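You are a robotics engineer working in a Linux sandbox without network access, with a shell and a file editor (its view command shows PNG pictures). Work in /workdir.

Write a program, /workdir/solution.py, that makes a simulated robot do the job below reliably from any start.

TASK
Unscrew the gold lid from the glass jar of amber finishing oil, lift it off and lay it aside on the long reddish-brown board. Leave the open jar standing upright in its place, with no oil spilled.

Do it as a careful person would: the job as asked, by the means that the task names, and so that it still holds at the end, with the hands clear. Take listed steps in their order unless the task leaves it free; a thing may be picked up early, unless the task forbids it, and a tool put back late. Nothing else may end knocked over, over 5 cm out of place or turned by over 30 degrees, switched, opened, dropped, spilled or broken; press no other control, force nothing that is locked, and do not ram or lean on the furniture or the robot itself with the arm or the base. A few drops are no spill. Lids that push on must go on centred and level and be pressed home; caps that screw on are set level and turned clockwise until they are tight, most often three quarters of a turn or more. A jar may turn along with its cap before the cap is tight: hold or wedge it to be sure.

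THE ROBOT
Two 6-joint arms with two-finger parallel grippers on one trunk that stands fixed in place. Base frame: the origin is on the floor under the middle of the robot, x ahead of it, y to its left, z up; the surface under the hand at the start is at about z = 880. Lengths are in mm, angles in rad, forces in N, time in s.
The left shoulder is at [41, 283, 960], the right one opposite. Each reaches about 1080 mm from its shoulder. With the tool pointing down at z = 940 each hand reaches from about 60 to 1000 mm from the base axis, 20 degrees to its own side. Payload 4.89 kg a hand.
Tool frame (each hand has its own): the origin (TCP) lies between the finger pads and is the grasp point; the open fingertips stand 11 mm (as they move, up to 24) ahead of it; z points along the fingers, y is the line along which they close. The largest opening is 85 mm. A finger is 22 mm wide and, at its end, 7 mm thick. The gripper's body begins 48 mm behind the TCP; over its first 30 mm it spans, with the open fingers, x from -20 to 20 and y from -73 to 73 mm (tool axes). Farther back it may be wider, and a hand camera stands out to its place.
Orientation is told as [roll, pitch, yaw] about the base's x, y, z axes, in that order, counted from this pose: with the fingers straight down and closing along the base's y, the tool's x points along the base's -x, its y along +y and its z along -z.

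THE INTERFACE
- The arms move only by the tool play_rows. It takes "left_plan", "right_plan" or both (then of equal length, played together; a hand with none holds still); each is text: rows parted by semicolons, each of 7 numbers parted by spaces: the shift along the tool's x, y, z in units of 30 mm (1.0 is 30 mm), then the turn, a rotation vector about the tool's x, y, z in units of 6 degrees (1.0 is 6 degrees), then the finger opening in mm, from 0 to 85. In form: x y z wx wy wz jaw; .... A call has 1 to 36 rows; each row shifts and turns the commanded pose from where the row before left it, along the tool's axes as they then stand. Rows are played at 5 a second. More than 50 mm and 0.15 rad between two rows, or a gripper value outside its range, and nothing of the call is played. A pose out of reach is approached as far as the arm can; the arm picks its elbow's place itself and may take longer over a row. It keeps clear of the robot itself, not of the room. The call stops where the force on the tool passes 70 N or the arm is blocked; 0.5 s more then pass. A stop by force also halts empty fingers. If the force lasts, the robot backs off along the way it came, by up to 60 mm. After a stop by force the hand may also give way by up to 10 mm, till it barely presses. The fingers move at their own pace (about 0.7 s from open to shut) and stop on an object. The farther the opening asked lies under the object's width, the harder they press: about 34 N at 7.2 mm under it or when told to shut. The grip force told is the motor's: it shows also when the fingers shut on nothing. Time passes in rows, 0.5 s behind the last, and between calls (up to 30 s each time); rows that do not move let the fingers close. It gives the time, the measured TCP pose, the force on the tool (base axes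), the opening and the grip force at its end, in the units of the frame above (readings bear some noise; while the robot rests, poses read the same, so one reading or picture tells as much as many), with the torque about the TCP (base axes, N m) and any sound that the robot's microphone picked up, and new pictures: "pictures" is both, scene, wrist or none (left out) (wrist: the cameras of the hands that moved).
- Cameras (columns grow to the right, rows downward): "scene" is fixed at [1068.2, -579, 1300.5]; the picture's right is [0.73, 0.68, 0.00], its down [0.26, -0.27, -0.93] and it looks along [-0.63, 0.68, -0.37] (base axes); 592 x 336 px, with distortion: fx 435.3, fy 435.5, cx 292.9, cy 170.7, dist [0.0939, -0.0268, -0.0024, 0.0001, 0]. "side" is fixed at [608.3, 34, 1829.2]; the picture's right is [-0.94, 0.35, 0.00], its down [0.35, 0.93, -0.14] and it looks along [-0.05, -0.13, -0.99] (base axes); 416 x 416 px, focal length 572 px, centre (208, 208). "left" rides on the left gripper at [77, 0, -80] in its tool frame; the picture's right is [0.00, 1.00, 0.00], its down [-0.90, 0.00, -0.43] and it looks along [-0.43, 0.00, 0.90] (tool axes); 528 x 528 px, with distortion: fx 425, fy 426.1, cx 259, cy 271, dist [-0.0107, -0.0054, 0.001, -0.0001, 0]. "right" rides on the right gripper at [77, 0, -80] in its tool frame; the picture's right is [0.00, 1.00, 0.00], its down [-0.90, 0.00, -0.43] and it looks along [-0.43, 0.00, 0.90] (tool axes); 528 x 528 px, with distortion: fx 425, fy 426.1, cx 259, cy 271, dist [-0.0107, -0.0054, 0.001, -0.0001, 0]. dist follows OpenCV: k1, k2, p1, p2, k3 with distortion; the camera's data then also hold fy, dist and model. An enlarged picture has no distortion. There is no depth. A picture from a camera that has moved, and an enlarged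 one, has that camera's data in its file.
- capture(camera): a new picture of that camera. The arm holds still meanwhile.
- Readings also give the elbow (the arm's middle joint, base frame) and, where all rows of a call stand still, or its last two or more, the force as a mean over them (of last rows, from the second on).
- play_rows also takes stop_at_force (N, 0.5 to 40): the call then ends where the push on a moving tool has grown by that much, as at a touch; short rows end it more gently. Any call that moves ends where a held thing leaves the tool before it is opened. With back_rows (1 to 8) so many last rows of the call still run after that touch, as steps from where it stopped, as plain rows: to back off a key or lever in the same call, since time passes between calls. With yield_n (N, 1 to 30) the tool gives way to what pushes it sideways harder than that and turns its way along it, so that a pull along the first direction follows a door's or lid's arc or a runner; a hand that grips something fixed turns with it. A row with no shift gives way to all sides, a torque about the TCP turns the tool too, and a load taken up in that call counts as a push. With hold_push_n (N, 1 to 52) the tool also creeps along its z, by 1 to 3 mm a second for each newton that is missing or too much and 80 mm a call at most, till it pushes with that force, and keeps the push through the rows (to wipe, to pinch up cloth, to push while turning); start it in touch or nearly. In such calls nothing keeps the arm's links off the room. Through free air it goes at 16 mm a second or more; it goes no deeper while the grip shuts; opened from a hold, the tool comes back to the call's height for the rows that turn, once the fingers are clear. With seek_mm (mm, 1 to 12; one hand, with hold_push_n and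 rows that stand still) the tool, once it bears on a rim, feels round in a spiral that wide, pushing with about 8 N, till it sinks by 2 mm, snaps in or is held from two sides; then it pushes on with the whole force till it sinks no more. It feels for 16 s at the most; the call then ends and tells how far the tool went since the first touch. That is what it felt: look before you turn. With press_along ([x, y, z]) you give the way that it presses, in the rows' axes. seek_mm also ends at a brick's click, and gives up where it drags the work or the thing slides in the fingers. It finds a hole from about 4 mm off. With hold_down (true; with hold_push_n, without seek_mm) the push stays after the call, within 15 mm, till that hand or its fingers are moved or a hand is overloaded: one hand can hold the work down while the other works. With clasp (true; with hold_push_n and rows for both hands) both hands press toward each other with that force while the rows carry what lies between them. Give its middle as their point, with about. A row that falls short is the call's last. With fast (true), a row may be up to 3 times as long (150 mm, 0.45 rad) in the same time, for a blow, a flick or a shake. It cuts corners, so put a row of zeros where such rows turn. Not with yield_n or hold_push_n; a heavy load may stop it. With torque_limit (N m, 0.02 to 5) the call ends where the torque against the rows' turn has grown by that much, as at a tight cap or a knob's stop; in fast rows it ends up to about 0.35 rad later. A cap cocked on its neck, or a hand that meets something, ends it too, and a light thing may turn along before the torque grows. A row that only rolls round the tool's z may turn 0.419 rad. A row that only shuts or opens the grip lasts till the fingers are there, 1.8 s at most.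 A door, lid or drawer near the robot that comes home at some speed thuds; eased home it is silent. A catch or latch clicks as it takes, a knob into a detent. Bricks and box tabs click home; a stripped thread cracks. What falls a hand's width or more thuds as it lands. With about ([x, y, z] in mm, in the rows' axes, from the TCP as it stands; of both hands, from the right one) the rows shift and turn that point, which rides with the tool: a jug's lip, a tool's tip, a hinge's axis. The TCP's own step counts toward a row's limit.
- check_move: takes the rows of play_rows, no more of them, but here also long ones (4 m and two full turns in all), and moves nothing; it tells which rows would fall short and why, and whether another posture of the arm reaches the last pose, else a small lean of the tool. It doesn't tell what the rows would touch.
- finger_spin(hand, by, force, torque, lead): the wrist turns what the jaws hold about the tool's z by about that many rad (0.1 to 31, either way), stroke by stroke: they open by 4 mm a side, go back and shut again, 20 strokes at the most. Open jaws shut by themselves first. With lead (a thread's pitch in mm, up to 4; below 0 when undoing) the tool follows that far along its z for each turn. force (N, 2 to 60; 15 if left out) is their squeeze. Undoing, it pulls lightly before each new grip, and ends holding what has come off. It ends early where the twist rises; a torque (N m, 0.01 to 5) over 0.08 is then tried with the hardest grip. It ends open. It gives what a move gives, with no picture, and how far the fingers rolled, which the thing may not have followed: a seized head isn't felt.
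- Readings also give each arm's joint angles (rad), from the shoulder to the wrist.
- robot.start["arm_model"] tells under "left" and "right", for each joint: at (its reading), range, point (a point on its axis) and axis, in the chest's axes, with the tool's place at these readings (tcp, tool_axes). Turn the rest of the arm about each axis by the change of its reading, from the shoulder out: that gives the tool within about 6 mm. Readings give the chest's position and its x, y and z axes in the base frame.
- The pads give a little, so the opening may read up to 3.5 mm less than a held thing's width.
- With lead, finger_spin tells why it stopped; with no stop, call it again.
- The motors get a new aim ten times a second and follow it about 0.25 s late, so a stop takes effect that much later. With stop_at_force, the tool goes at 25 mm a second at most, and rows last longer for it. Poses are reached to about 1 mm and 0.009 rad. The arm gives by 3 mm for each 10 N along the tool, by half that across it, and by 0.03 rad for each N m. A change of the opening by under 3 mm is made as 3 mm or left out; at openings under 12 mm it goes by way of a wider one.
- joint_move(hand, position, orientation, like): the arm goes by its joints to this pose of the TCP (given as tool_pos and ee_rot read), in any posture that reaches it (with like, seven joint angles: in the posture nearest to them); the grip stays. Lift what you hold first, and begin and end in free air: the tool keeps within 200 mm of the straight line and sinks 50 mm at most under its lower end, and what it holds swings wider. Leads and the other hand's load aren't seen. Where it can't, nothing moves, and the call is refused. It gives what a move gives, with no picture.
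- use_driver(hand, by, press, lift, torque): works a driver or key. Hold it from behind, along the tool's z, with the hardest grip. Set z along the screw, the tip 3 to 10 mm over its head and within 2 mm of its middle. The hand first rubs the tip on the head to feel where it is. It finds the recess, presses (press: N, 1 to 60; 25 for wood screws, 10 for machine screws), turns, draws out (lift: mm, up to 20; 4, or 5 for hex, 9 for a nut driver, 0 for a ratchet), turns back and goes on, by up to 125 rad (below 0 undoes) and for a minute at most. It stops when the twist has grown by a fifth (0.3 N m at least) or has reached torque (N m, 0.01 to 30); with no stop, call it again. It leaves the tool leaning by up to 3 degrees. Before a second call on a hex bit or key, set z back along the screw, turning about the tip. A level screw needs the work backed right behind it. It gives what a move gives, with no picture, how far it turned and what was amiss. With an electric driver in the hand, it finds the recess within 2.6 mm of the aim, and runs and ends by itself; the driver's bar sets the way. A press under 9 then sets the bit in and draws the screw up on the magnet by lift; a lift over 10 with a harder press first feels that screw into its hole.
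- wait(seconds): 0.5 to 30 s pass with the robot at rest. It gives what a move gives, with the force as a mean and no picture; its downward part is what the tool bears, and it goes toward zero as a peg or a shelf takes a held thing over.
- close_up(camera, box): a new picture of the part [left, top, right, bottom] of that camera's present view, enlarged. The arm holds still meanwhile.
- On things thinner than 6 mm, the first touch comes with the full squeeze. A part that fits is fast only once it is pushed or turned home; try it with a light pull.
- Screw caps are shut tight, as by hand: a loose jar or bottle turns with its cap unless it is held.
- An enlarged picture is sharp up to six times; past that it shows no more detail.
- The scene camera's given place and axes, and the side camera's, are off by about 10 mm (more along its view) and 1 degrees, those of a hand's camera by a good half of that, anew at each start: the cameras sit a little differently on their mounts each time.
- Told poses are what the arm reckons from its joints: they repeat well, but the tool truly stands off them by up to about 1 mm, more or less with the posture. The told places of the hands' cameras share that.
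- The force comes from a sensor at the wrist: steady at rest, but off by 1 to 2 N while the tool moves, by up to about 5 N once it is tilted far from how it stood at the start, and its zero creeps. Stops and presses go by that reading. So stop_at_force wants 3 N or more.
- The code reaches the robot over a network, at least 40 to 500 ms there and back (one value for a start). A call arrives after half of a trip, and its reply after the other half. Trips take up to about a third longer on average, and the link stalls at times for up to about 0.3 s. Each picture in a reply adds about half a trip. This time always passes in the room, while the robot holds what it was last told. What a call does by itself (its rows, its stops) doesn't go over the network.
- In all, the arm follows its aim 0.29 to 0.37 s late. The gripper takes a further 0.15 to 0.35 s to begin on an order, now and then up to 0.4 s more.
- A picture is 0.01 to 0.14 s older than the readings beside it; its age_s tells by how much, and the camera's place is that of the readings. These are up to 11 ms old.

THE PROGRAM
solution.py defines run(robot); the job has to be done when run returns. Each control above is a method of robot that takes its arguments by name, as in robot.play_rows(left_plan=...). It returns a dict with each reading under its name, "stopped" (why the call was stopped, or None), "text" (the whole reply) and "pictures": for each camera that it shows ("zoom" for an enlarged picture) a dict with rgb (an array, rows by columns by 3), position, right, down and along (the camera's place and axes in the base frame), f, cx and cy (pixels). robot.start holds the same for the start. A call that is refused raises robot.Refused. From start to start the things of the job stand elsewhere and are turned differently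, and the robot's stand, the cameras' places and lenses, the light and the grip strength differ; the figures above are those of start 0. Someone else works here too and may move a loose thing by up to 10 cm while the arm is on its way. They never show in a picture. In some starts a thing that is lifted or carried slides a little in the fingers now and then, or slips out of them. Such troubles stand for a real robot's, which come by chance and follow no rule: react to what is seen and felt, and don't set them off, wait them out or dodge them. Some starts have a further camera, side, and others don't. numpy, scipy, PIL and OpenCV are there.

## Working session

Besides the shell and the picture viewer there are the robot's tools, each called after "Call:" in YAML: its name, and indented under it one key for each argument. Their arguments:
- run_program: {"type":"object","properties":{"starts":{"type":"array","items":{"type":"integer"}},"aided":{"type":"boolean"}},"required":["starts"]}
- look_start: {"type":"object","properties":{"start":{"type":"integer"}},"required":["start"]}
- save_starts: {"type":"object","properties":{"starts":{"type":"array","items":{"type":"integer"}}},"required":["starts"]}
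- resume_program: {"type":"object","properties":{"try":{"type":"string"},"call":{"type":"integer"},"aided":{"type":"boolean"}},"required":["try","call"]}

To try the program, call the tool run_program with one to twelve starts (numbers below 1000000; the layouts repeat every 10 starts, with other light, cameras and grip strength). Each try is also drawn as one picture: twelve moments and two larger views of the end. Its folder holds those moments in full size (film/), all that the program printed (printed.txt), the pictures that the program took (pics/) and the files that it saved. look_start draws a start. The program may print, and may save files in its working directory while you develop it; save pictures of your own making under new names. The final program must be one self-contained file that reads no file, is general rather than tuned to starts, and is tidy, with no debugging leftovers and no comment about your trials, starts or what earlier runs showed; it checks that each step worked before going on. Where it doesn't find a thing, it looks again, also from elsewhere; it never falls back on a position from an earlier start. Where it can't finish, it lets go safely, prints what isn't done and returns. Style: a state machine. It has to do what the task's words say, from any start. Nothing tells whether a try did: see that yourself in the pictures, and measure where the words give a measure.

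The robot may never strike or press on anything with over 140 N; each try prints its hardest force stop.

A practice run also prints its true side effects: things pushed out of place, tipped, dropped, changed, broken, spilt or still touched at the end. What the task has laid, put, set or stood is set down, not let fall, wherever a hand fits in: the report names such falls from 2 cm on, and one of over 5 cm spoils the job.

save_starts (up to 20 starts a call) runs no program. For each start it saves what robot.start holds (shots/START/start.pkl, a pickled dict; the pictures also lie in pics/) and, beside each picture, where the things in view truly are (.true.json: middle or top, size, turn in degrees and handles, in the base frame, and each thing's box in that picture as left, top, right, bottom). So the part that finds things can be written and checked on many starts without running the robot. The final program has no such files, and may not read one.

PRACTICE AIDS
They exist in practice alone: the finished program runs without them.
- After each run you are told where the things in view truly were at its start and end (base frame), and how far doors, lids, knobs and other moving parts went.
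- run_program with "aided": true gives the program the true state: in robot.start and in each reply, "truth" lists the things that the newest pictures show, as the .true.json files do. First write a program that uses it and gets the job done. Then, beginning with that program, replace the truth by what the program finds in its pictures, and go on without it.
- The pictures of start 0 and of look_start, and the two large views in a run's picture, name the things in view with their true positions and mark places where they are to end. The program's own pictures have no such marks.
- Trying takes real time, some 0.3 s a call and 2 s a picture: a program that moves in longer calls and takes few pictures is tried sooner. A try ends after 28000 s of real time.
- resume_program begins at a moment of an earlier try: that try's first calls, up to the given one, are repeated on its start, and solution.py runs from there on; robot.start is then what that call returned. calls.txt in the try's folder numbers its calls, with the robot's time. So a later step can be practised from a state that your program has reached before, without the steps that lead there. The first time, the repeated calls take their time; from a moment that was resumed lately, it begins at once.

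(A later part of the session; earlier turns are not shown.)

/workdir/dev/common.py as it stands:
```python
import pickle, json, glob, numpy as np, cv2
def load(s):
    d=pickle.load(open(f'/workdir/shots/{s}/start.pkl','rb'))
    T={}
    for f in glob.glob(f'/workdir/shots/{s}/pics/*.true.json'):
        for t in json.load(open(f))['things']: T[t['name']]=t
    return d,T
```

View /workdir/dev/sheet0.png

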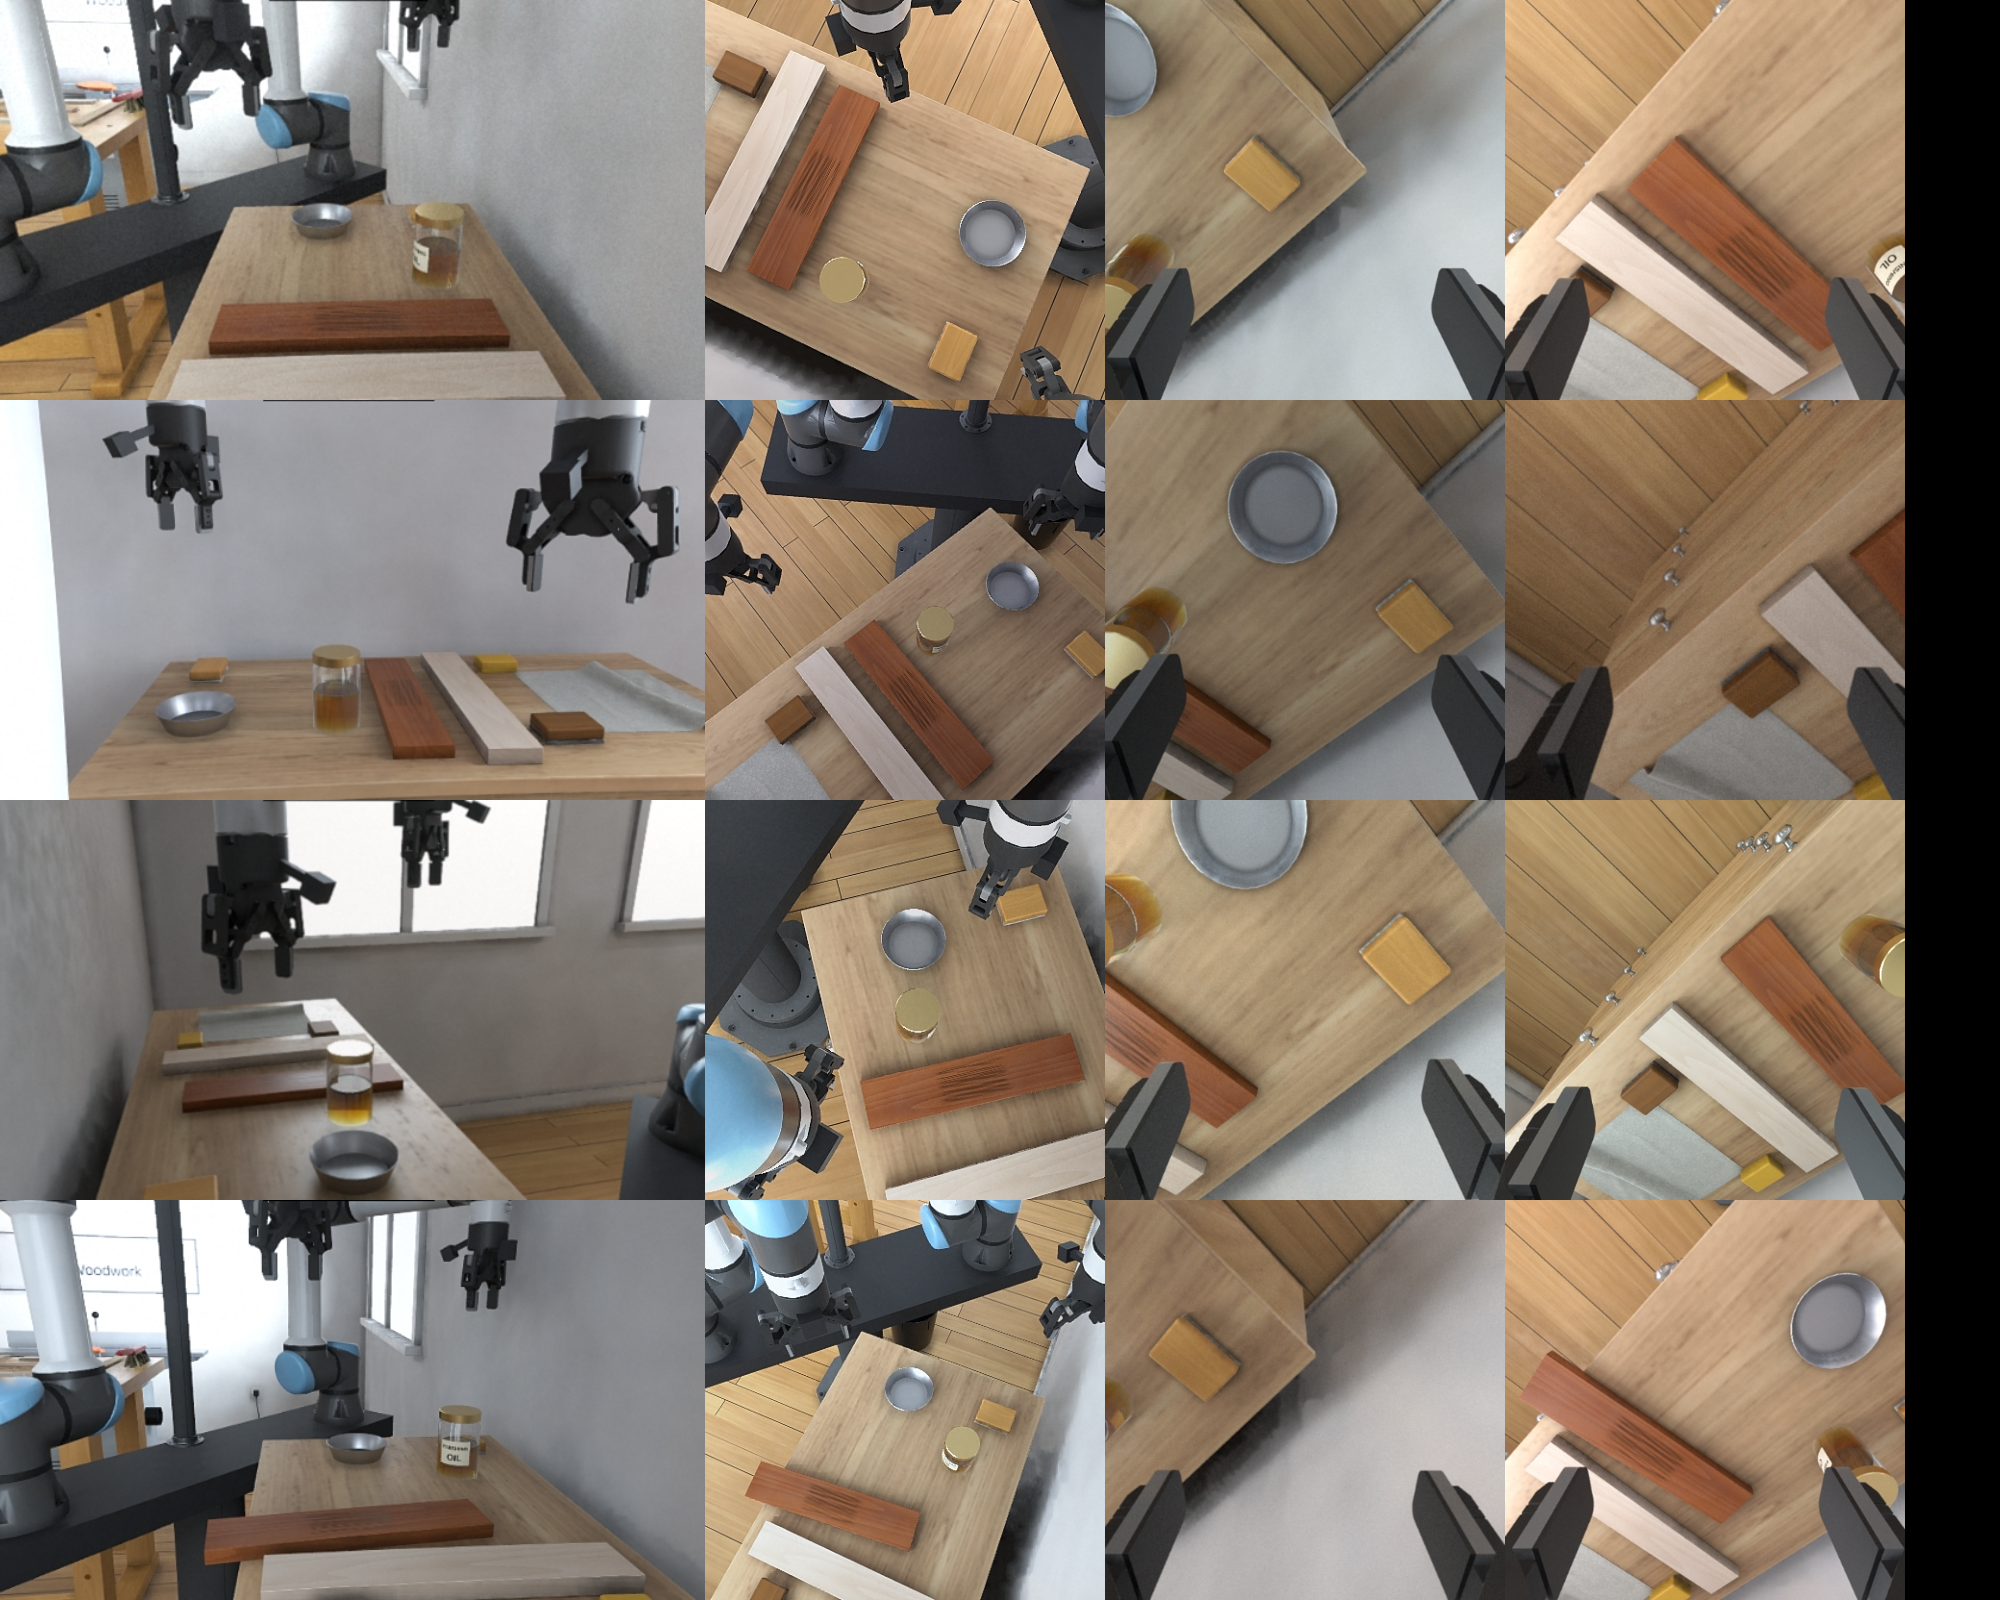

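View /workdir/dev/sheet4.png

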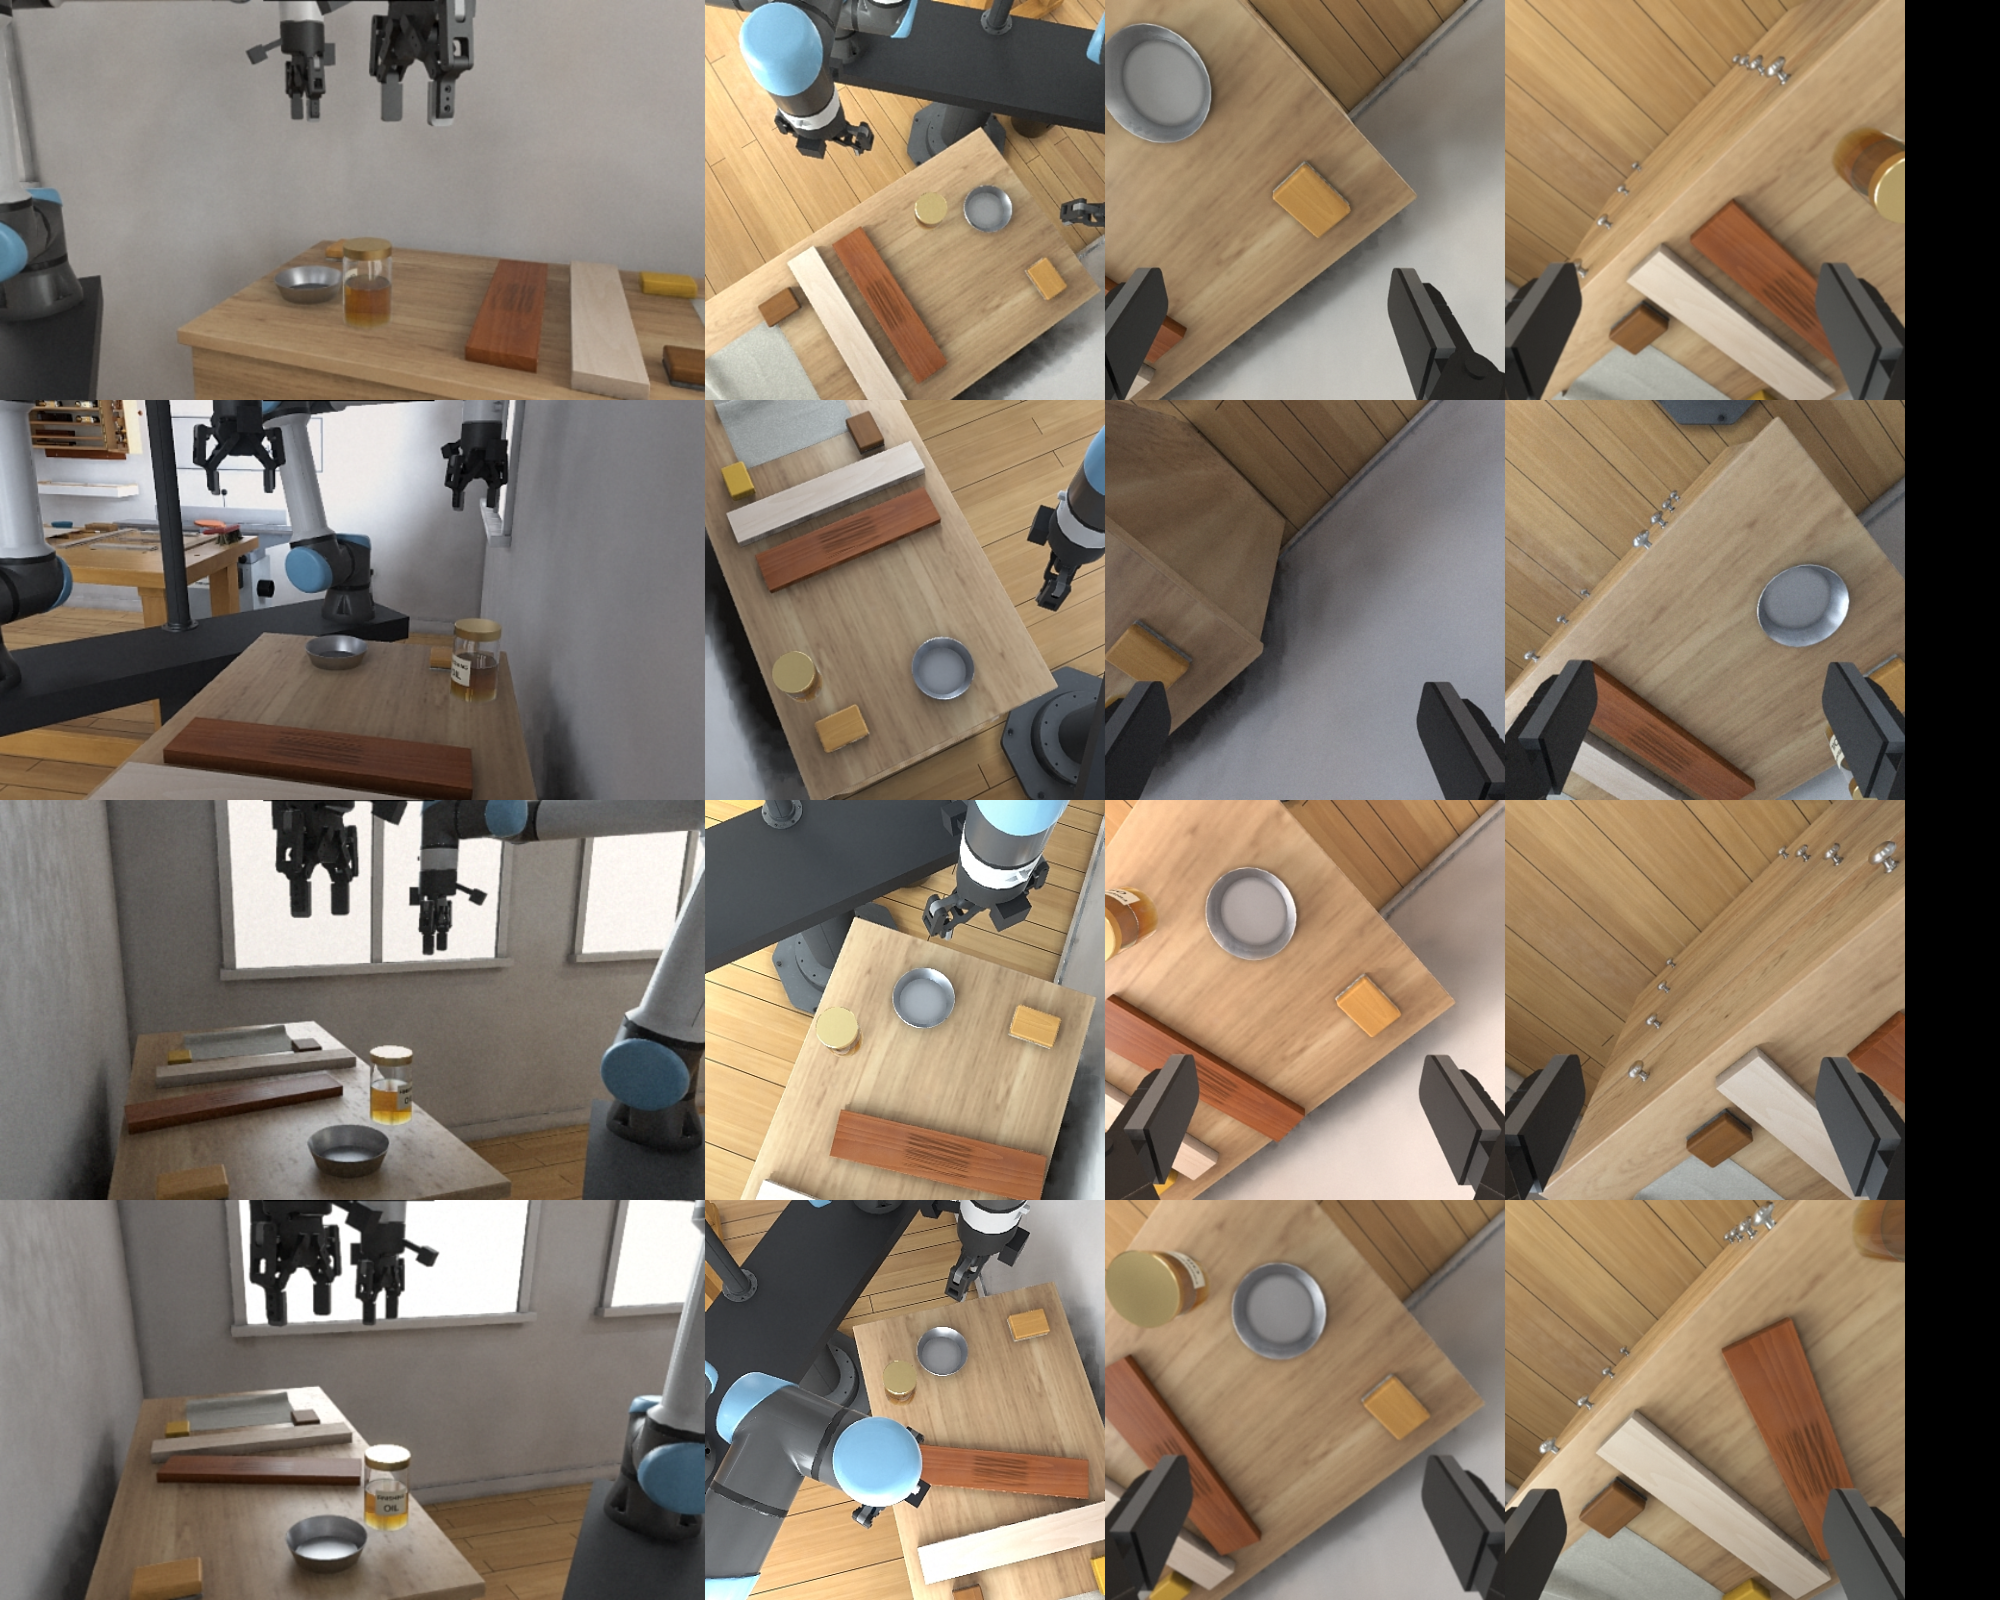

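View /workdir/dev/sheet8.png

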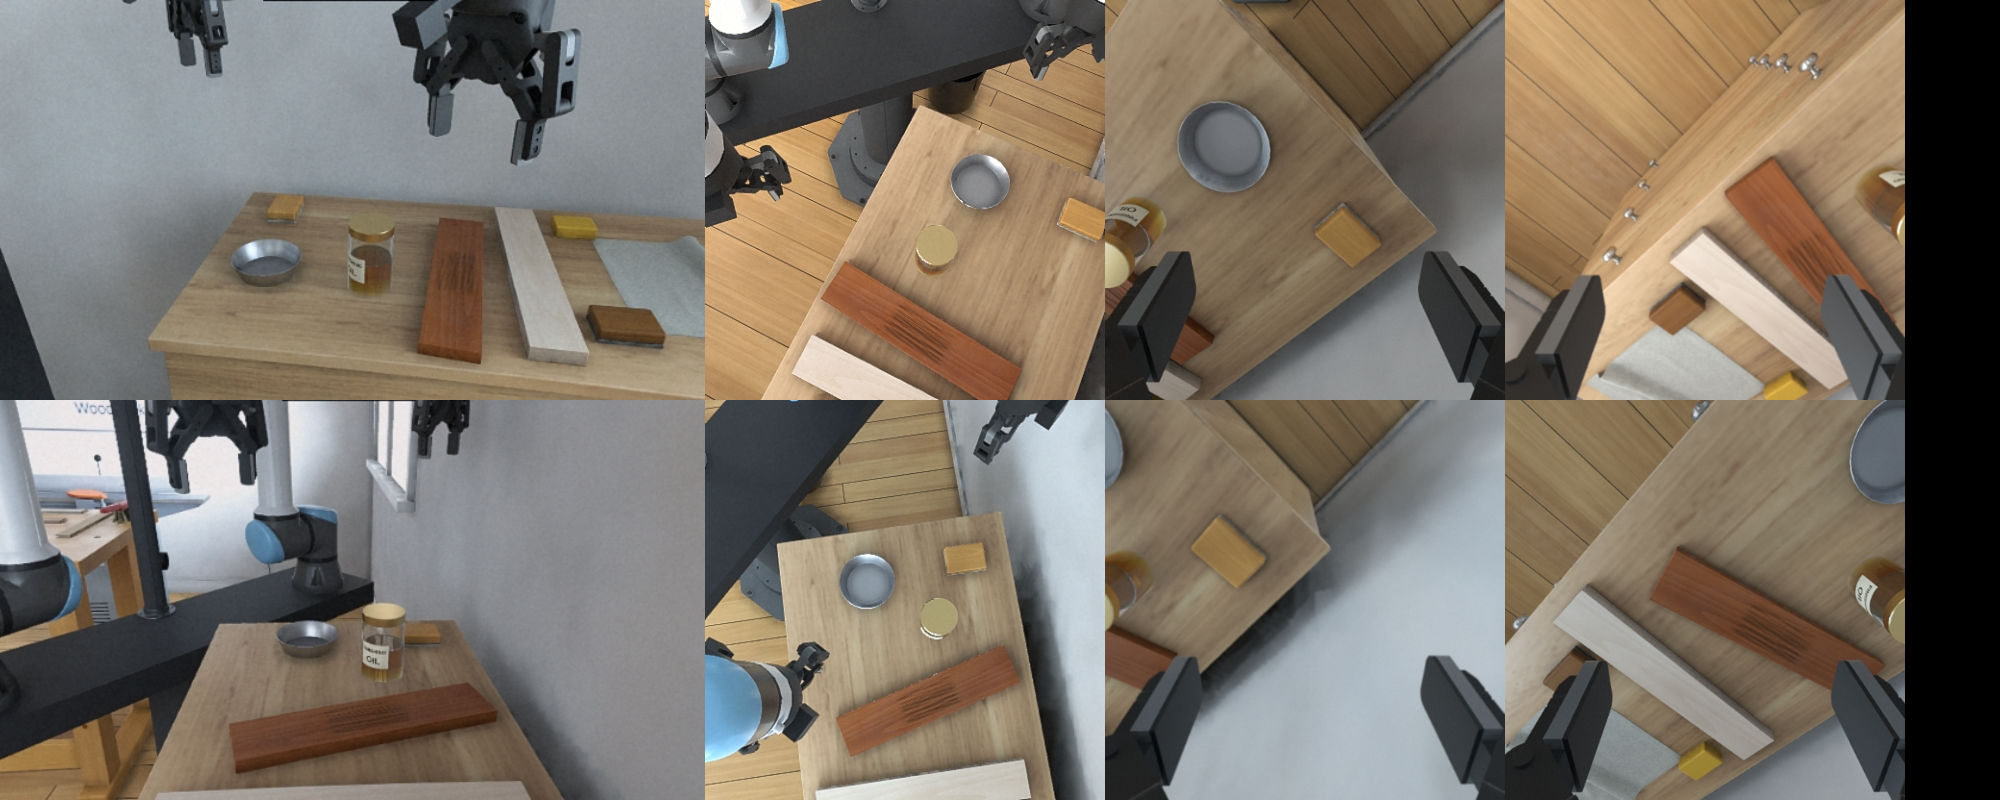

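```bash
cd /workdir/dev; cat >> common.py <<'E'
def project(p,X):
    X=np.asarray(X,float); d=X-np.asarray(p['position'])
    z=d@np.asarray(p['along']); x=d@np.asarray(p['right'])/z; y=d@np.asarray(p['down'])/z
    k1,k2,p1,p2,k3=p.get('dist',[0]*5); r=x*x+y*y; g=1+k1*r+k2*r*r+k3*r**3
    u=x*g+2*p1*x*y+p2*(r+2*x*x); v=y*g+p1*(r+2*y*y)+2*p2*x*y
    uv=np.stack([p['cx']+p['f']*u,p['cy']+p.get('fy',p['f'])*v],-1)
    uv[(z<1)|(r>1.2)]=-1e4
    return uv
def rect(p,z,x0,x1,y0,y1,s):
    xs=np.arange(x1,x0,-s); ys=np.arange(y1,y0,-s)
    X,Y=np.meshgrid(xs,ys,indexing='ij'); uv=project(p,np.stack([X,Y,0*X+z],-1)).astype(np.float32)
    return cv2.remap(p['rgb'],uv[...,0],uv[...,1],cv2.INTER_LINEAR)
E
python3 -c "
from common import *
n=np.array([1,1,0])/2**.5; t=np.array([1,-1,0])/2**.5
out=[]
for s,c in [(0,'left'),(9,'left'),(3,'left'),(9,'side')]:
    d,T=load(s); p=d['pictures'][c]; row=[]
    for z in (0,880):
        N,Tt=np.meshgrid(np.arange(800,50,-2.),np.arange(-300,600,2.),indexing='ij')
        X=N[...,None]*n+Tt[...,None]*t+[0,0,z]
        uv=project(p,X).astype(np.float32); im=cv2.remap(p['rgb'],uv[...,0],uv[...,1],1)
        for k in range(100,800,50): cv2.line(im,(0,(800-k)//2),(20,(800-k)//2),(255,0,0)); cv2.putText(im,str(k),(22,(800-k)//2+4),0,.4,(255,0,0)); im[(800-k)//2,::8]=(255,0,0)
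        row.append(im)
    out.append(np.vstack(row))
cv2.imwrite('wall.png',np.hstack(out)[...,::-1])
"; python3 -c "import cv2,scipy,numpy;print(cv2.__version__,scipy.__version__,numpy.__version__)"; python3 -c "import matplotlib"
```

```text
4.12.0 1.16.1 2.3.5Traceback (most recent call last):
  File "<string>", line 1, in <module>
    import matplotlib
ModuleNotFoundError: No module named 'matplotlib'
```

View /workdir/dev/wall.png

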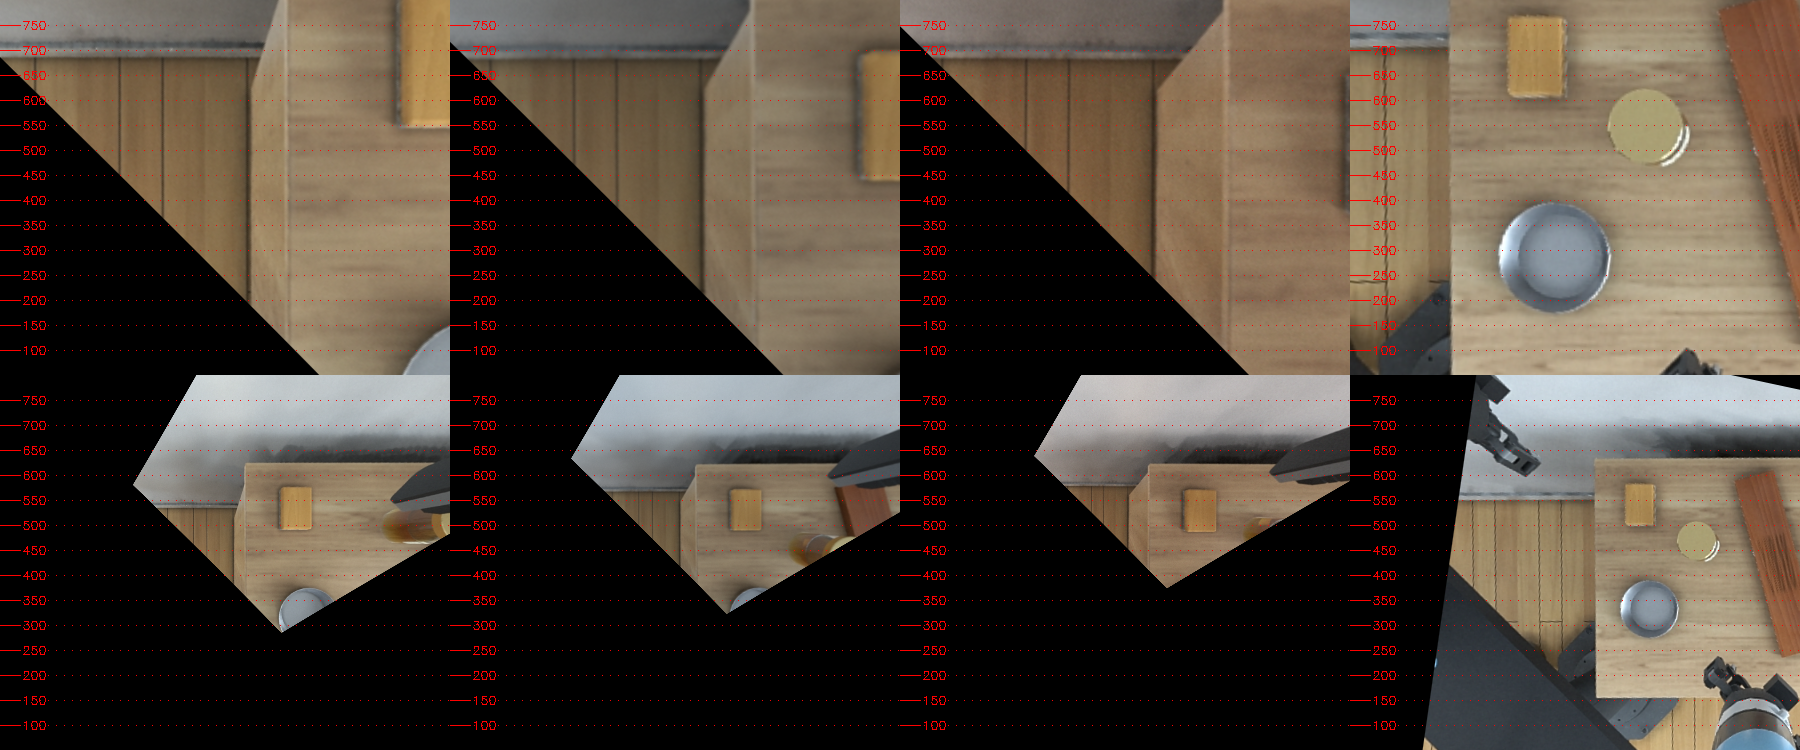

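```bash
cd /workdir/dev; cat > kin.py <<'E'
import numpy as np
from scipy.spatial.transform import Rotation
UP = np.array([0.0, 0.0, 1.0])
def unit(v): return np.asarray(v,float)/np.linalg.norm(v)
def turn(axis, angle):
    x, y, z = axis
    k = np.array([[0, -z, y], [z, 0, -x], [-y, x, 0]])
    return np.eye(3) + np.sin(angle) * k + (1 - np.cos(angle)) * k @ k
def rotvec(R): return Rotation.from_matrix(R).as_rotvec()
DOWN = np.diag([-1.0, 1.0, -1.0])
def down(yaw): return turn(UP, yaw) @ DOWN
def level(heading, tilt):
    h = np.array([np.cos(heading), np.sin(heading), 0])
    z = h*np.cos(tilt) - UP*np.sin(tilt); x = h*np.sin(tilt) + UP*np.cos(tilt)
    return np.column_stack([x, np.cross(z, x), z])
J=[0,1,3,4,5,6]
class Kin:
    def __init__(s, start, name):
        m=start['arm_model'][name]; C=np.array(start['chest axes']); o=np.array(start['chest position'])
        s.at=np.array(m['at'])[J]; s.range=np.array(m['range'])[J]
        s.pt=np.array(m['point'])[J]@C+o; s.ax=np.array([unit(a) for a in np.array(m['axis'])[J]@C])
        s.tcp=np.array(m['tcp'])@C+o; s.R=Rotation.from_matrix((np.array(m['tool_axes'])@C).T).as_matrix()
    def fk(s,q):
        R=np.eye(3); t=np.zeros(3); P=[];A=[]
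        for p,a,d in zip(s.pt,s.ax,q-s.at):
            P.append(R@p+t); A.append(R@a)
            R=R@turn(a,d); t=P[-1]-R@p
        return R@s.tcp+t, R@s.R, np.array(P), np.array(A)
    def ik(s,p,R,q):
        q=np.array(q,float)
        for _ in range(60):
            p0,R0,P,A=s.fk(q); e=np.r_[(p-p0)/300,rotvec(R@R0.T)]
            if np.abs(e).max()<1e-3: return q
            Jm=np.vstack([np.cross(A,p0-P).T/300,A.T])
            d=np.linalg.solve(Jm.T@Jm+1e-4*np.eye(6),Jm.T@e); q+=d*min(1,.4/np.abs(d).max())
    def balls(s,q):
        p,R,P,A=s.fk(q); w=P[5]-100*R[:,2]; e=P[2]+(P[1]-P[0])*.95
        segs=[(P[1],e,58),(e,P[2],60),(P[2],P[3],42),(P[3],P[4],48),(P[4],w,48),(w,p-R[:,2]*105,40)]
        out=[]
        for a,b,r in segs:
            n=int(np.linalg.norm(b-a)/30)+2
            out.append(np.c_[np.linspace(a,b,n),np.full(n,r)])
        return np.vstack(out)
E
python3 -c "
from common import *; from kin import *
np.set_printoptions(precision=2,suppress=True,linewidth=200)
n=unit([1,1,0])
for s in (0,5,7,3):
    d,T=load(s); L=Kin(d,'left'); Rr=Kin(d,'right'); j=np.array(T['finishing oil jar']['centre']); wall=np.array(T['waxing block']['centre'])@n+170
    qr=Rr.ik(np.r_[j[:2],996],down(0),Rr.at); br=Rr.balls(qr)
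    print(s,j,wall,qr, wall-(br[:,:3]@n+br[:,3]).max())
    for psi in range(-75,46,15):
        q=L.ik(np.r_[j[:2],945],level(np.radians(psi),.21),[.4,.3,1.6,.3,-.8,0])
        if q is None: print(psi,None); continue
        b=L.balls(q); dd=np.linalg.norm(b[:,None,:3]-br[None,:,:3],axis=2)-b[:,None,3]-br[None,:,3]
        print('  ',psi,q,'wall %.0f arm %.0f'%(wall-(b[:,:3]@n+b[:,3]).max(),dd.min()),L.fk(q)[2][4])
"
```

```text
0 [703.   0. 935.] 700.3300858899106 [0.4  0.68 1.02 1.7  1.57 0.4 ] 155.18425289084166
   -75 [ 0.1   0.79  1.26 -0.07 -0.41 -0.51] wall -94 arm 89 [ 693.24  223.68 1080.96]
   -60 [ 0.15  0.64  1.5   0.24 -0.7  -0.26] wall -27 arm 89 [ 616.64  200.21 1090.05]
   -45 [ 0.24  0.56  1.63  0.37 -1.04 -0.13] wall 34 arm 89 [ 559.21  161.77 1092.44]
   -30 [ 0.35  0.54  1.66  0.42 -1.4  -0.04] wall 92 arm 89 [ 517.84  111.25 1093.21]
   -15 [ 0.47  0.57  1.6   0.39 -1.77  0.04] wall 146 arm 89 [ 493.34   51.81 1093.16]
   0 [ 0.57  0.65  1.47  0.3  -2.13  0.13] wall 193 arm 87 [ 486.92  -13.15 1092.39]
   15 [ 0.65  0.78  1.24  0.12 -2.45  0.26] wall 230 arm 40 [ 500.44  -80.92 1089.93]
   30 [ 0.69  1.    0.86 -0.27 -2.73  0.51] wall 253 arm 14 [ 538.2  -151.72 1080.66]
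45 NoneTraceback (most recent call last):
  File "<string>", line 7, in <module>
    qr=Rr.ik(np.r_[j[:2],996],down(0),Rr.at); br=Rr.balls(qr)
                                                 ~~~~~~~~^^^^
  File "/workdir/dev/kin.py", line 37, in balls
    p,R,P,A=s.fk(q); w=P[5]-100*R[:,2]; e=P[2]+(P[1]-P[0])*.95
            ~~~~^^^
  File "/workdir/dev/kin.py", line 25, in fk
    for p,a,d in zip(s.pt,s.ax,q-s.at):
                               ~^~~~~
TypeError: unsupported operand type(s) for -: 'NoneType' and 'float'
```

```bash
cd /workdir/dev; python3 -c "
from common import *; from kin import *
np.set_printoptions(precision=2,suppress=True,linewidth=200)
n=unit([1,1,0])
for s in (0,5,7):
    d,T=load(s); K={a:Kin(d,a) for a in ('left','right')}; j=np.array(T['finishing oil jar']['centre']); wall=np.array(T['waxing block']['centre'])@n+170
    for top,hold in (('right','left'),('left','right')):
      A=K[top];H=K[hold]
      qr=A.ik(np.r_[j[:2],996],down(0),A.at)
      if qr is None or (s==0 and top=='right'): continue
      br=A.balls(qr)
      print(s,top,j,wall,qr, wall-(br[:,:3]@n+br[:,3]).max())
      b0=np.degrees(np.arctan2(*(j-H.pt[0])[1::-1]))
      for psi in np.round(b0/15)*15+np.arange(-60,136,15):
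       for seed in ([.4,.3,1.6,.3,-1.5,0],[.2,.3,1.6,.3,2.3 if hold=='right' else .8,0]):
        q=H.ik(np.r_[j[:2],945],level(np.radians(psi),.21),seed)
        if q is None or H.fk(q)[2][4][2]<1000: continue
        b=H.balls(q); dd=np.linalg.norm(b[:,None,:3]-br[None,:,:3],axis=2)-b[:,None,3]-br[None,:,3]
        print('  ',psi,q,'wall %.0f arm %.0f'%(wall-(b[:,:3]@n+b[:,3]).max(),dd.min()),H.fk(q)[2][4].round());break
"
```

```text
0 left [703.   0. 935.] 700.3300858899106 [0.4  0.68 1.02 1.7  1.57 0.4 ] 74.82430858206499
   -30.0 [ 0.69  1.    0.86 -0.27 -2.73  0.51] wall 165 arm 14 [ 538.  152. 1081.]
   -15.0 [ 0.65  0.79  1.23  0.12 -2.45  0.26] wall 215 arm 40 [ 500.   81. 1090.]
   0.0 [ 0.57  0.65  1.46  0.3  -2.13  0.13] wall 236 arm 87 [ 487.   13. 1092.]
   15.0 [ 0.47  0.57  1.6   0.39 -1.77  0.04] wall 252 arm 89 [ 493.  -52. 1093.]
   30.0 [ 0.35  0.54  1.66  0.42 -1.4  -0.04] wall 262 arm 89 [ 518. -111. 1093.]
   45.0 [ 0.24  0.56  1.63  0.37 -1.04 -0.13] wall 266 arm 89 [ 559. -162. 1092.]
   60.0 [ 0.15  0.64  1.5   0.24 -0.7  -0.26] wall 262 arm 89 [ 617. -200. 1090.]
   75.0 [ 0.1   0.79  1.26 -0.07 -0.41 -0.51] wall 252 arm 89 [ 693. -224. 1081.]
   90.0 [ 0.08  1.1   0.8  -0.9  -0.22 -1.22] wall 236 arm 89 [ 797. -229. 1029.]
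   105.0 [0.08 0.79 1.31 1.4  0.28 0.85] wall 215 arm 89 [ 688. -235. 1060.]
   120.0 [0.11 0.99 0.85 0.76 0.47 0.44] wall 190 arm 89 [ 775. -210. 1084.]
   135.0 [0.14 1.35 0.13 0.25 0.67 0.27] wall 155 arm 89 [ 837. -172. 1090.]
5 left [710. 225. 935.] 800.0321420372138 [0.09 0.46 1.38 1.84 1.57 0.09] 56.943930443217596
   0.0 [ 0.83  1.18  0.47 -0.23 -2.37  0.22] wall 172 arm 51 [ 494.  247. 1091.]
   15.0 [ 0.76  0.98  0.86  0.03 -2.06  0.11] wall 188 arm 89 [ 498.  180. 1093.]
   30.0 [ 0.67  0.89  1.04  0.14 -1.72  0.03] wall 198 arm 89 [ 521.  120. 1093.]
   45.0 [ 0.58  0.86  1.09  0.16 -1.37 -0.04] wall 202 arm 89 [ 560.   69. 1093.]
   60.0 [ 0.5   0.9   1.02  0.1  -1.03 -0.13] wall 198 arm 89 [ 613.   31. 1092.]
   75.0 [ 0.43  1.01  0.81 -0.08 -0.72 -0.25] wall 188 arm 89 [ 677.    9. 1090.]
   90.0 [ 0.39  1.34  0.17 -0.58 -0.44 -0.47] wall 172 arm 89 [ 756.    7. 1082.]
   120.0 [ 0.37  1.65 -0.41  0.61  0.26  0.93] wall 126 arm 89 [ 753.   -9. 1054.]
7 right [415. -38. 935.] 749.8275605729689 [0.56 0.09 1.86 1.95 1.57 0.56] 435.35374979933613
   -105.0 [0.22 0.39 2.23 2.41 0.21 1.36] wall 176 arm 89 [ 381.  212. 1016.]
   -90.0 [ 0.23  0.45  1.9   0.03 -0.31 -0.72] wall 124 arm 89 [ 481.  183. 1069.]
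   -75.0 [ 0.29  0.27  2.1   0.42 -0.59 -0.32] wall 187 arm 89 [ 390.  180. 1088.]
   -60.0 [ 0.42  0.18  2.21  0.56 -0.96 -0.15] wall 246 arm 89 [ 320.  157. 1092.]
   -45.0 [ 0.6   0.17  2.22  0.6  -1.39 -0.04] wall 306 arm 89 [ 265.  117. 1093.]
   -30.0 [ 0.79  0.22  2.15  0.58 -1.83  0.06] wall 357 arm 89 [ 225.   65. 1093.]
   -15.0 [ 0.93  0.33  2.    0.49 -2.23  0.16] wall 378 arm 72 [ 202.    2. 1092.]
   0.0 [ 1.03  0.47  1.8   0.3  -2.57  0.33] wall 404 arm 26 [ 198.  -71. 1088.]
   15.0 [ 1.08  0.67  1.51 -0.14 -2.83  0.73] wall 433 arm 21 [ 219. -159. 1069.]
   45.0 [ 1.07  0.65  1.53  1.25  2.79 -0.61] wall 430 arm 15 [ 219. -153. 1075.]
   60.0 [ 1.04  0.78  1.25  0.87  2.59 -0.35] wall 432 arm -3 [ 276. -209. 1087.]
   75.0 [ 0.99  0.91  1.01  0.65  2.39 -0.23] wall 424 arm -31 [ 337. -241. 1091.]
   90.0 [ 0.93  1.02  0.79  0.5  -4.08 -0.16] wall 408 arm -66 [ 399. -254. 1092.]
7 left [415. -38. 935.] 749.8275605729689 [0.68 0.23 1.7  1.92 1.57 0.68] 319.62067316170805
   -15.0 [ 1.    0.5   1.79  0.1  -2.77  0.58] wall 471 arm 14 [ 217.   72. 1077.]
   0.0 [ 0.93  0.31  2.03  0.43 -2.47  0.27] wall 516 arm 38 [ 198.  -11. 1090.]
   15.0 [ 0.8   0.17  2.21  0.58 -2.09  0.12] wall 532 arm 89 [ 203.  -82. 1093.]
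   30.0 [ 0.6   0.07  2.34  0.62 -1.64  0.02] wall 542 arm 89 [ 227. -145. 1093.]
   45.0 [ 0.36  0.03  2.38  0.61 -1.16 -0.09] wall 546 arm 89 [ 269. -197. 1093.]
   60.0 [ 0.17  0.08  2.33  0.52 -0.72 -0.25] wall 542 arm 89 [ 328. -238. 1090.]
   75.0 [ 0.06  0.24  2.18  0.26 -0.39 -0.55] wall 532 arm 89 [ 409. -263. 1079.]
   90.0 [ 0.03  0.55  1.94 -0.5  -0.21 -1.42] wall 516 arm 89 [ 514. -272. 1010.]
   105.0 [0.05 0.25 2.21 1.68 0.3  0.76] wall 495 arm 89 [ 406. -270. 1066.]
   120.0 [0.09 0.38 1.95 1.23 0.48 0.42] wall 470 arm 89 [ 488. -247. 1085.]
   135.0 [0.15 0.51 1.73 1.01 0.66 0.28] wall 435 arm 89 [ 549. -211. 1090.]
   150.0 [0.22 0.62 1.52 0.86 0.85 0.19] wall 374 arm 89 [ 593. -163. 1092.]
   165.0 [0.3  0.73 1.34 0.74 1.02 0.13] wall 317 arm 89 [ 620. -107. 1093.]
   180.0 [0.38 0.82 1.17 0.64 1.2  0.08] wall 268 arm 75 [ 631.  -46. 1093.]
```

```bash
cd /workdir; cat dev/kin.py > solution.py; cat >> solution.py <<'E'
np.set_printoptions(precision=2,suppress=True,linewidth=200)
class X:
    def __init__(s,robot):
        s.r=robot; s.now=robot.start; s.K={a:Kin(robot.start,a) for a in ('left','right')}; s.jaw={'left':85,'right':85}
    def pose(s,a): return np.array(s.now[a+'_tool_pos']), Rotation.from_euler('xyz',s.now[a+'_ee_rot']).as_matrix()@DOWN
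    def show(s,tag):
        n=s.now; print(tag,'t',n['time_s'],n['stopped'])
        for a in ('left','right'): print('    ',a[0],n[a+'_tool_pos'],n[a+'_ee_rot'],'F',n[a+'_wrist_force'],'M',n[a+'_moment'],'w',n[a+'_width'],n[a+'_grasp_force'])
    def rows(s,a,rows,tag='',**k):
        s.now=s.r.play_rows(**{a+'_plan':'; '.join(' '.join('%.4f'%v for v in r) for r in rows)},**k); s.show(tag)
    def go(s,a,p,R,tag='',step=30,**k):
        p0,R0=s.pose(a); w=rotvec(R0.T@R); n=int(max(np.linalg.norm(p-p0)/step,np.linalg.norm(w)/.14))+1
        rows=[[*((R0@Rotation.from_rotvec(w*i/n).as_matrix()).T@(p-p0)/n/30),*(np.degrees(w)/n/6),s.jaw[a]] for i in range(n)]
        s.rows(a,rows,tag+' aim %s'%p,**k)
    def grip(s,a,w,**k):
        s.jaw[a]=w; s.rows(a,[[0]*6+[w]]*2,'grip %s'%w,**k)
def run(robot):
    x=X(robot); T={t['name']:t for t in robot.start['truth']}
    j=np.array(T['oil jar lid']['centre'][:2]); b=np.array(T['cherry board']['centre'][:2])
    psi=np.radians(-25); H=level(psi,.21); h=np.array([np.cos(psi),np.sin(psi),0])
    g=np.r_[j,945]; pre=g-110*h; hi=pre+[0,0,130]
    q=x.K['left'].ik(hi,H,[.4,.3,1.6,.3,-.8,0]); print(q)
    x.now=robot.joint_move(hand='left',position=list(hi),orientation=list(Rotation.from_matrix(H@DOWN.T).as_euler('xyz')),like=list(np.insert(q,2,0))); print(x.now['text'])
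    x.go('left',pre,H,'pre',pictures='both')
    y0=psi+np.pi
    x.go('right',np.r_[j,1120],down(psi),'hover',pictures='both')
    x.go('right',np.r_[j,1120],down(psi+np.pi/2),'hover',pictures='wrist')
    x.go('right',np.r_[j,1120],down(y0),'hover',pictures='wrist'); print(x.now['text'])
    x.go('left',g,H,'in',step=15,pictures='both')
    x.grip('left',0,pictures='wrist')
    x.go('right',np.r_[j,1040],down(y0-.7),'hover',pictures='wrist')
    x.go('right',np.r_[j,997],down(y0-.7),'down',step=10,stop_at_force=8,pictures='both')
    for k in range(6):
        x.grip('right',0)
        if k==0: robot.close_up(camera='scene',box=[320,130,420,250]); robot.capture(camera='left'); robot.capture(camera='right')
        for m in (1,1,2,6) if k==0 else (5,5):
            x.rows('right',[[0,0,0,0,0,-80/6/10,0]]*m,'turn')
        x.rows('right',[[0,0,-.05,0,0,0,0]]*3+[[0]*7]*2,'pull')
        free=abs(x.now['right_wrist_force'][2])<2.5
        if free: break
        x.rows('right',[[0,0,.05,0,0,0,0]]*3,'back')
        x.grip('right',85)
        x.go('right',np.r_[j,997+k*.7+.7],down(y0-.7),'reset')
    p,R=x.pose('right')
    x.go('right',p+[0,0,35],R,'lift',step=5,stop_at_force=8,pictures='both'); robot.capture(camera='left')
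    print(x.now['text'])
    if x.now['stopped']: return
    x.go('right',np.r_[b,p[2]+35],R,'carry',pictures='both')
    x.go('right',np.r_[b,940],R,'lower',pictures='both')
    x.go('right',np.r_[b,905],R,'lower',step=3,stop_at_force=4,pictures='both'); print(x.now['text'])
    x.grip('right',85)
    x.go('right',np.r_[b,1060],R,'up',pictures='both')
    x.grip('left',85)
    x.go('left',pre,H,'out',step=15,pictures='both')
E
```

```text
(no output)
```

Call:
run_program:
  starts: [0]
  aided: true

```text
start 0: the program crashed; ended at 81 s after 44 calls; force stops 0; side effects: oil jar is still touched; oil jar/cap is still touched; picture: runs/002_start0/film.png
truly, at the start (base frame, mm): finishing oil jar middle [703.0, 0.0, 935.0], turned 61.0 degrees; cherry board middle [704.0, -173.0, 889.0], turned 45.0 degrees; waxing block middle [580.0, 170.0, 892.0], turned 45.0 degrees; oil jar lid middle [703.0, 0.0, 986.0], turned 61.0 degrees; rough-faced maple board middle [781.0, -251.0, 891.0], turned 45.0 degrees; oiling block middle [764.0, -410.0, 893.0], turned 135.0 degrees; oil dish middle [449.0, 11.0, 895.0], turned 45.0 degrees; top finishing chest drawer middle [697.0, -251.0, 748.0], slid to 0.0 (shut 0.0, open 373.0)
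truly, at the end (base frame, mm): finishing oil jar middle [703.0, 0.0, 935.0], turned 61.0 degrees; cherry board middle [704.0, -173.0, 889.0], turned 45.0 degrees; oil jar lid middle [703.0, -78.0, 1014.0], turned 18.0 degrees; waxing block middle [580.0, 170.0, 892.0], turned 45.0 degrees; rough-faced maple board middle [781.0, -251.0, 891.0], turned 45.0 degrees; oil dish middle [449.0, 11.0, 895.0], turned 45.0 degrees; oiling block middle [764.0, -410.0, 893.0], turned 135.0 degrees
truly, parts that move: top finishing chest drawer slides from 0 (shut) to 373 (open) mm: 0 at the start, 0 to 0 on the way, 0 at the end
71] F [0.9, 3.6, -0.1] M [-0.05, 0.05, -0.4] w 67.5 33.1
     r [702.7, 0.0, 1038.4] [-0.002, -0.004, -2.881] F [0.0, 0.2, -1.3] M [-0.04, 0.02, -0.01] w 67.9 33.4
time_s: 77.6
left_tool_pos: [702.8, 0.1, 945.2]
left_ee_rot: [0.005, 1.369, 2.71]
left_wrist_force: [0.9, 3.6, -0.1]
left_moment: [-0.05, 0.05, -0.4]
left_width: 67.5
left_grasp_force: 33.1
left_joint angles: [0.389, 0.546, 0.0, 1.656, 0.429, -1.525, -0.009]
left_elbow: [262.0, 330.1, 1322.9]
right_tool_pos: [702.7, 0.0, 1038.4]
right_ee_rot: [-0.002, -0.004, -2.881]
right_wrist_force: [0.0, 0.2, -1.3]
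right_moment: [-0.04, 0.02, -0.01]
right_width: 67.9
right_grasp_force: 33.4
right_joint angles: [0.403, 0.674, 0.0, 0.927, 1.597, 1.569, -2.998]
right_elbow: [301.0, -310.1, 1291.9]
right joints allow a turn about the tool's z of: [5.934, 0.0]
chest position: [-0.0, -0.1, 959.9]
chest axes: [[1.0, 0.0, 0.0], [0.0, 1.0, 0.0], [0.0, 0.0, 1.0]]
carry aim [ 704.  -173.  1038.1] t 79.2 None
     l [702.7, -0.0, 945.2] [0.003, 1.369, 2.71] F [-0.6, 4.0, -0.1] M [-0.12, -0.04, -0.36] w 67.5 34.3
     r [702.5, -65.4, 1037.9] [0.005, 0.002, -2.901] F [0.3, 0.3, -0.3] M [-0.03, 0.06, 0.0] w 67.9 33.6
lower aim [ 704. -173.  940.] t 80.3 None
     l [702.7, -0.1, 945.2] [0.005, 1.369, 2.71] F [-1.0, 3.4, 0.1] M [-0.1, -0.03, -0.38] w 67.5 34.0
     r [702.3, -77.5, 1025.2] [0.007, 0.002, -2.916] F [0.7, 0.1, -0.1] M [-0.02, 0.11, 0.0] w 67.9 33.8
Traceback (most recent call last):
  File "solution.py", line 93, in run
    x.go('right',np.r_[b,905],R,'lower',step=3,stop_at_force=4,pictures='both'); print(x.now['text'])
    ~~~~^^^^^^^^^^^^^^^^^^^^^^^^^^^^^^^^^^^^^^^^^^^^^^^^^^^^^^^^^^^^^^^^^^^^^^^
  File "solution.py", line 57, in go
    s.rows(a,rows,tag+' aim %s'%p,**k)
    ~~~~~~^^^^^^^^^^^^^^^^^^^^^^^^^^^^
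  File "solution.py", line 53, in rows
    s.now=s.r.play_rows(**{a+'_plan':'; '.join(' '.join('%.4f'%v for v in r) for r in rows)},**k); s.show(tag)
          ~~~~~~~~~~~~~^^^^^^^^^^^^^^^^^^^^^^^^^^^^^^^^^^^^^^^^^^^^^^^^^^^^^^^^^^^^^^^^^^^^^^^^^^
Refused: the rows must be a list of 1 to 36 entries
```

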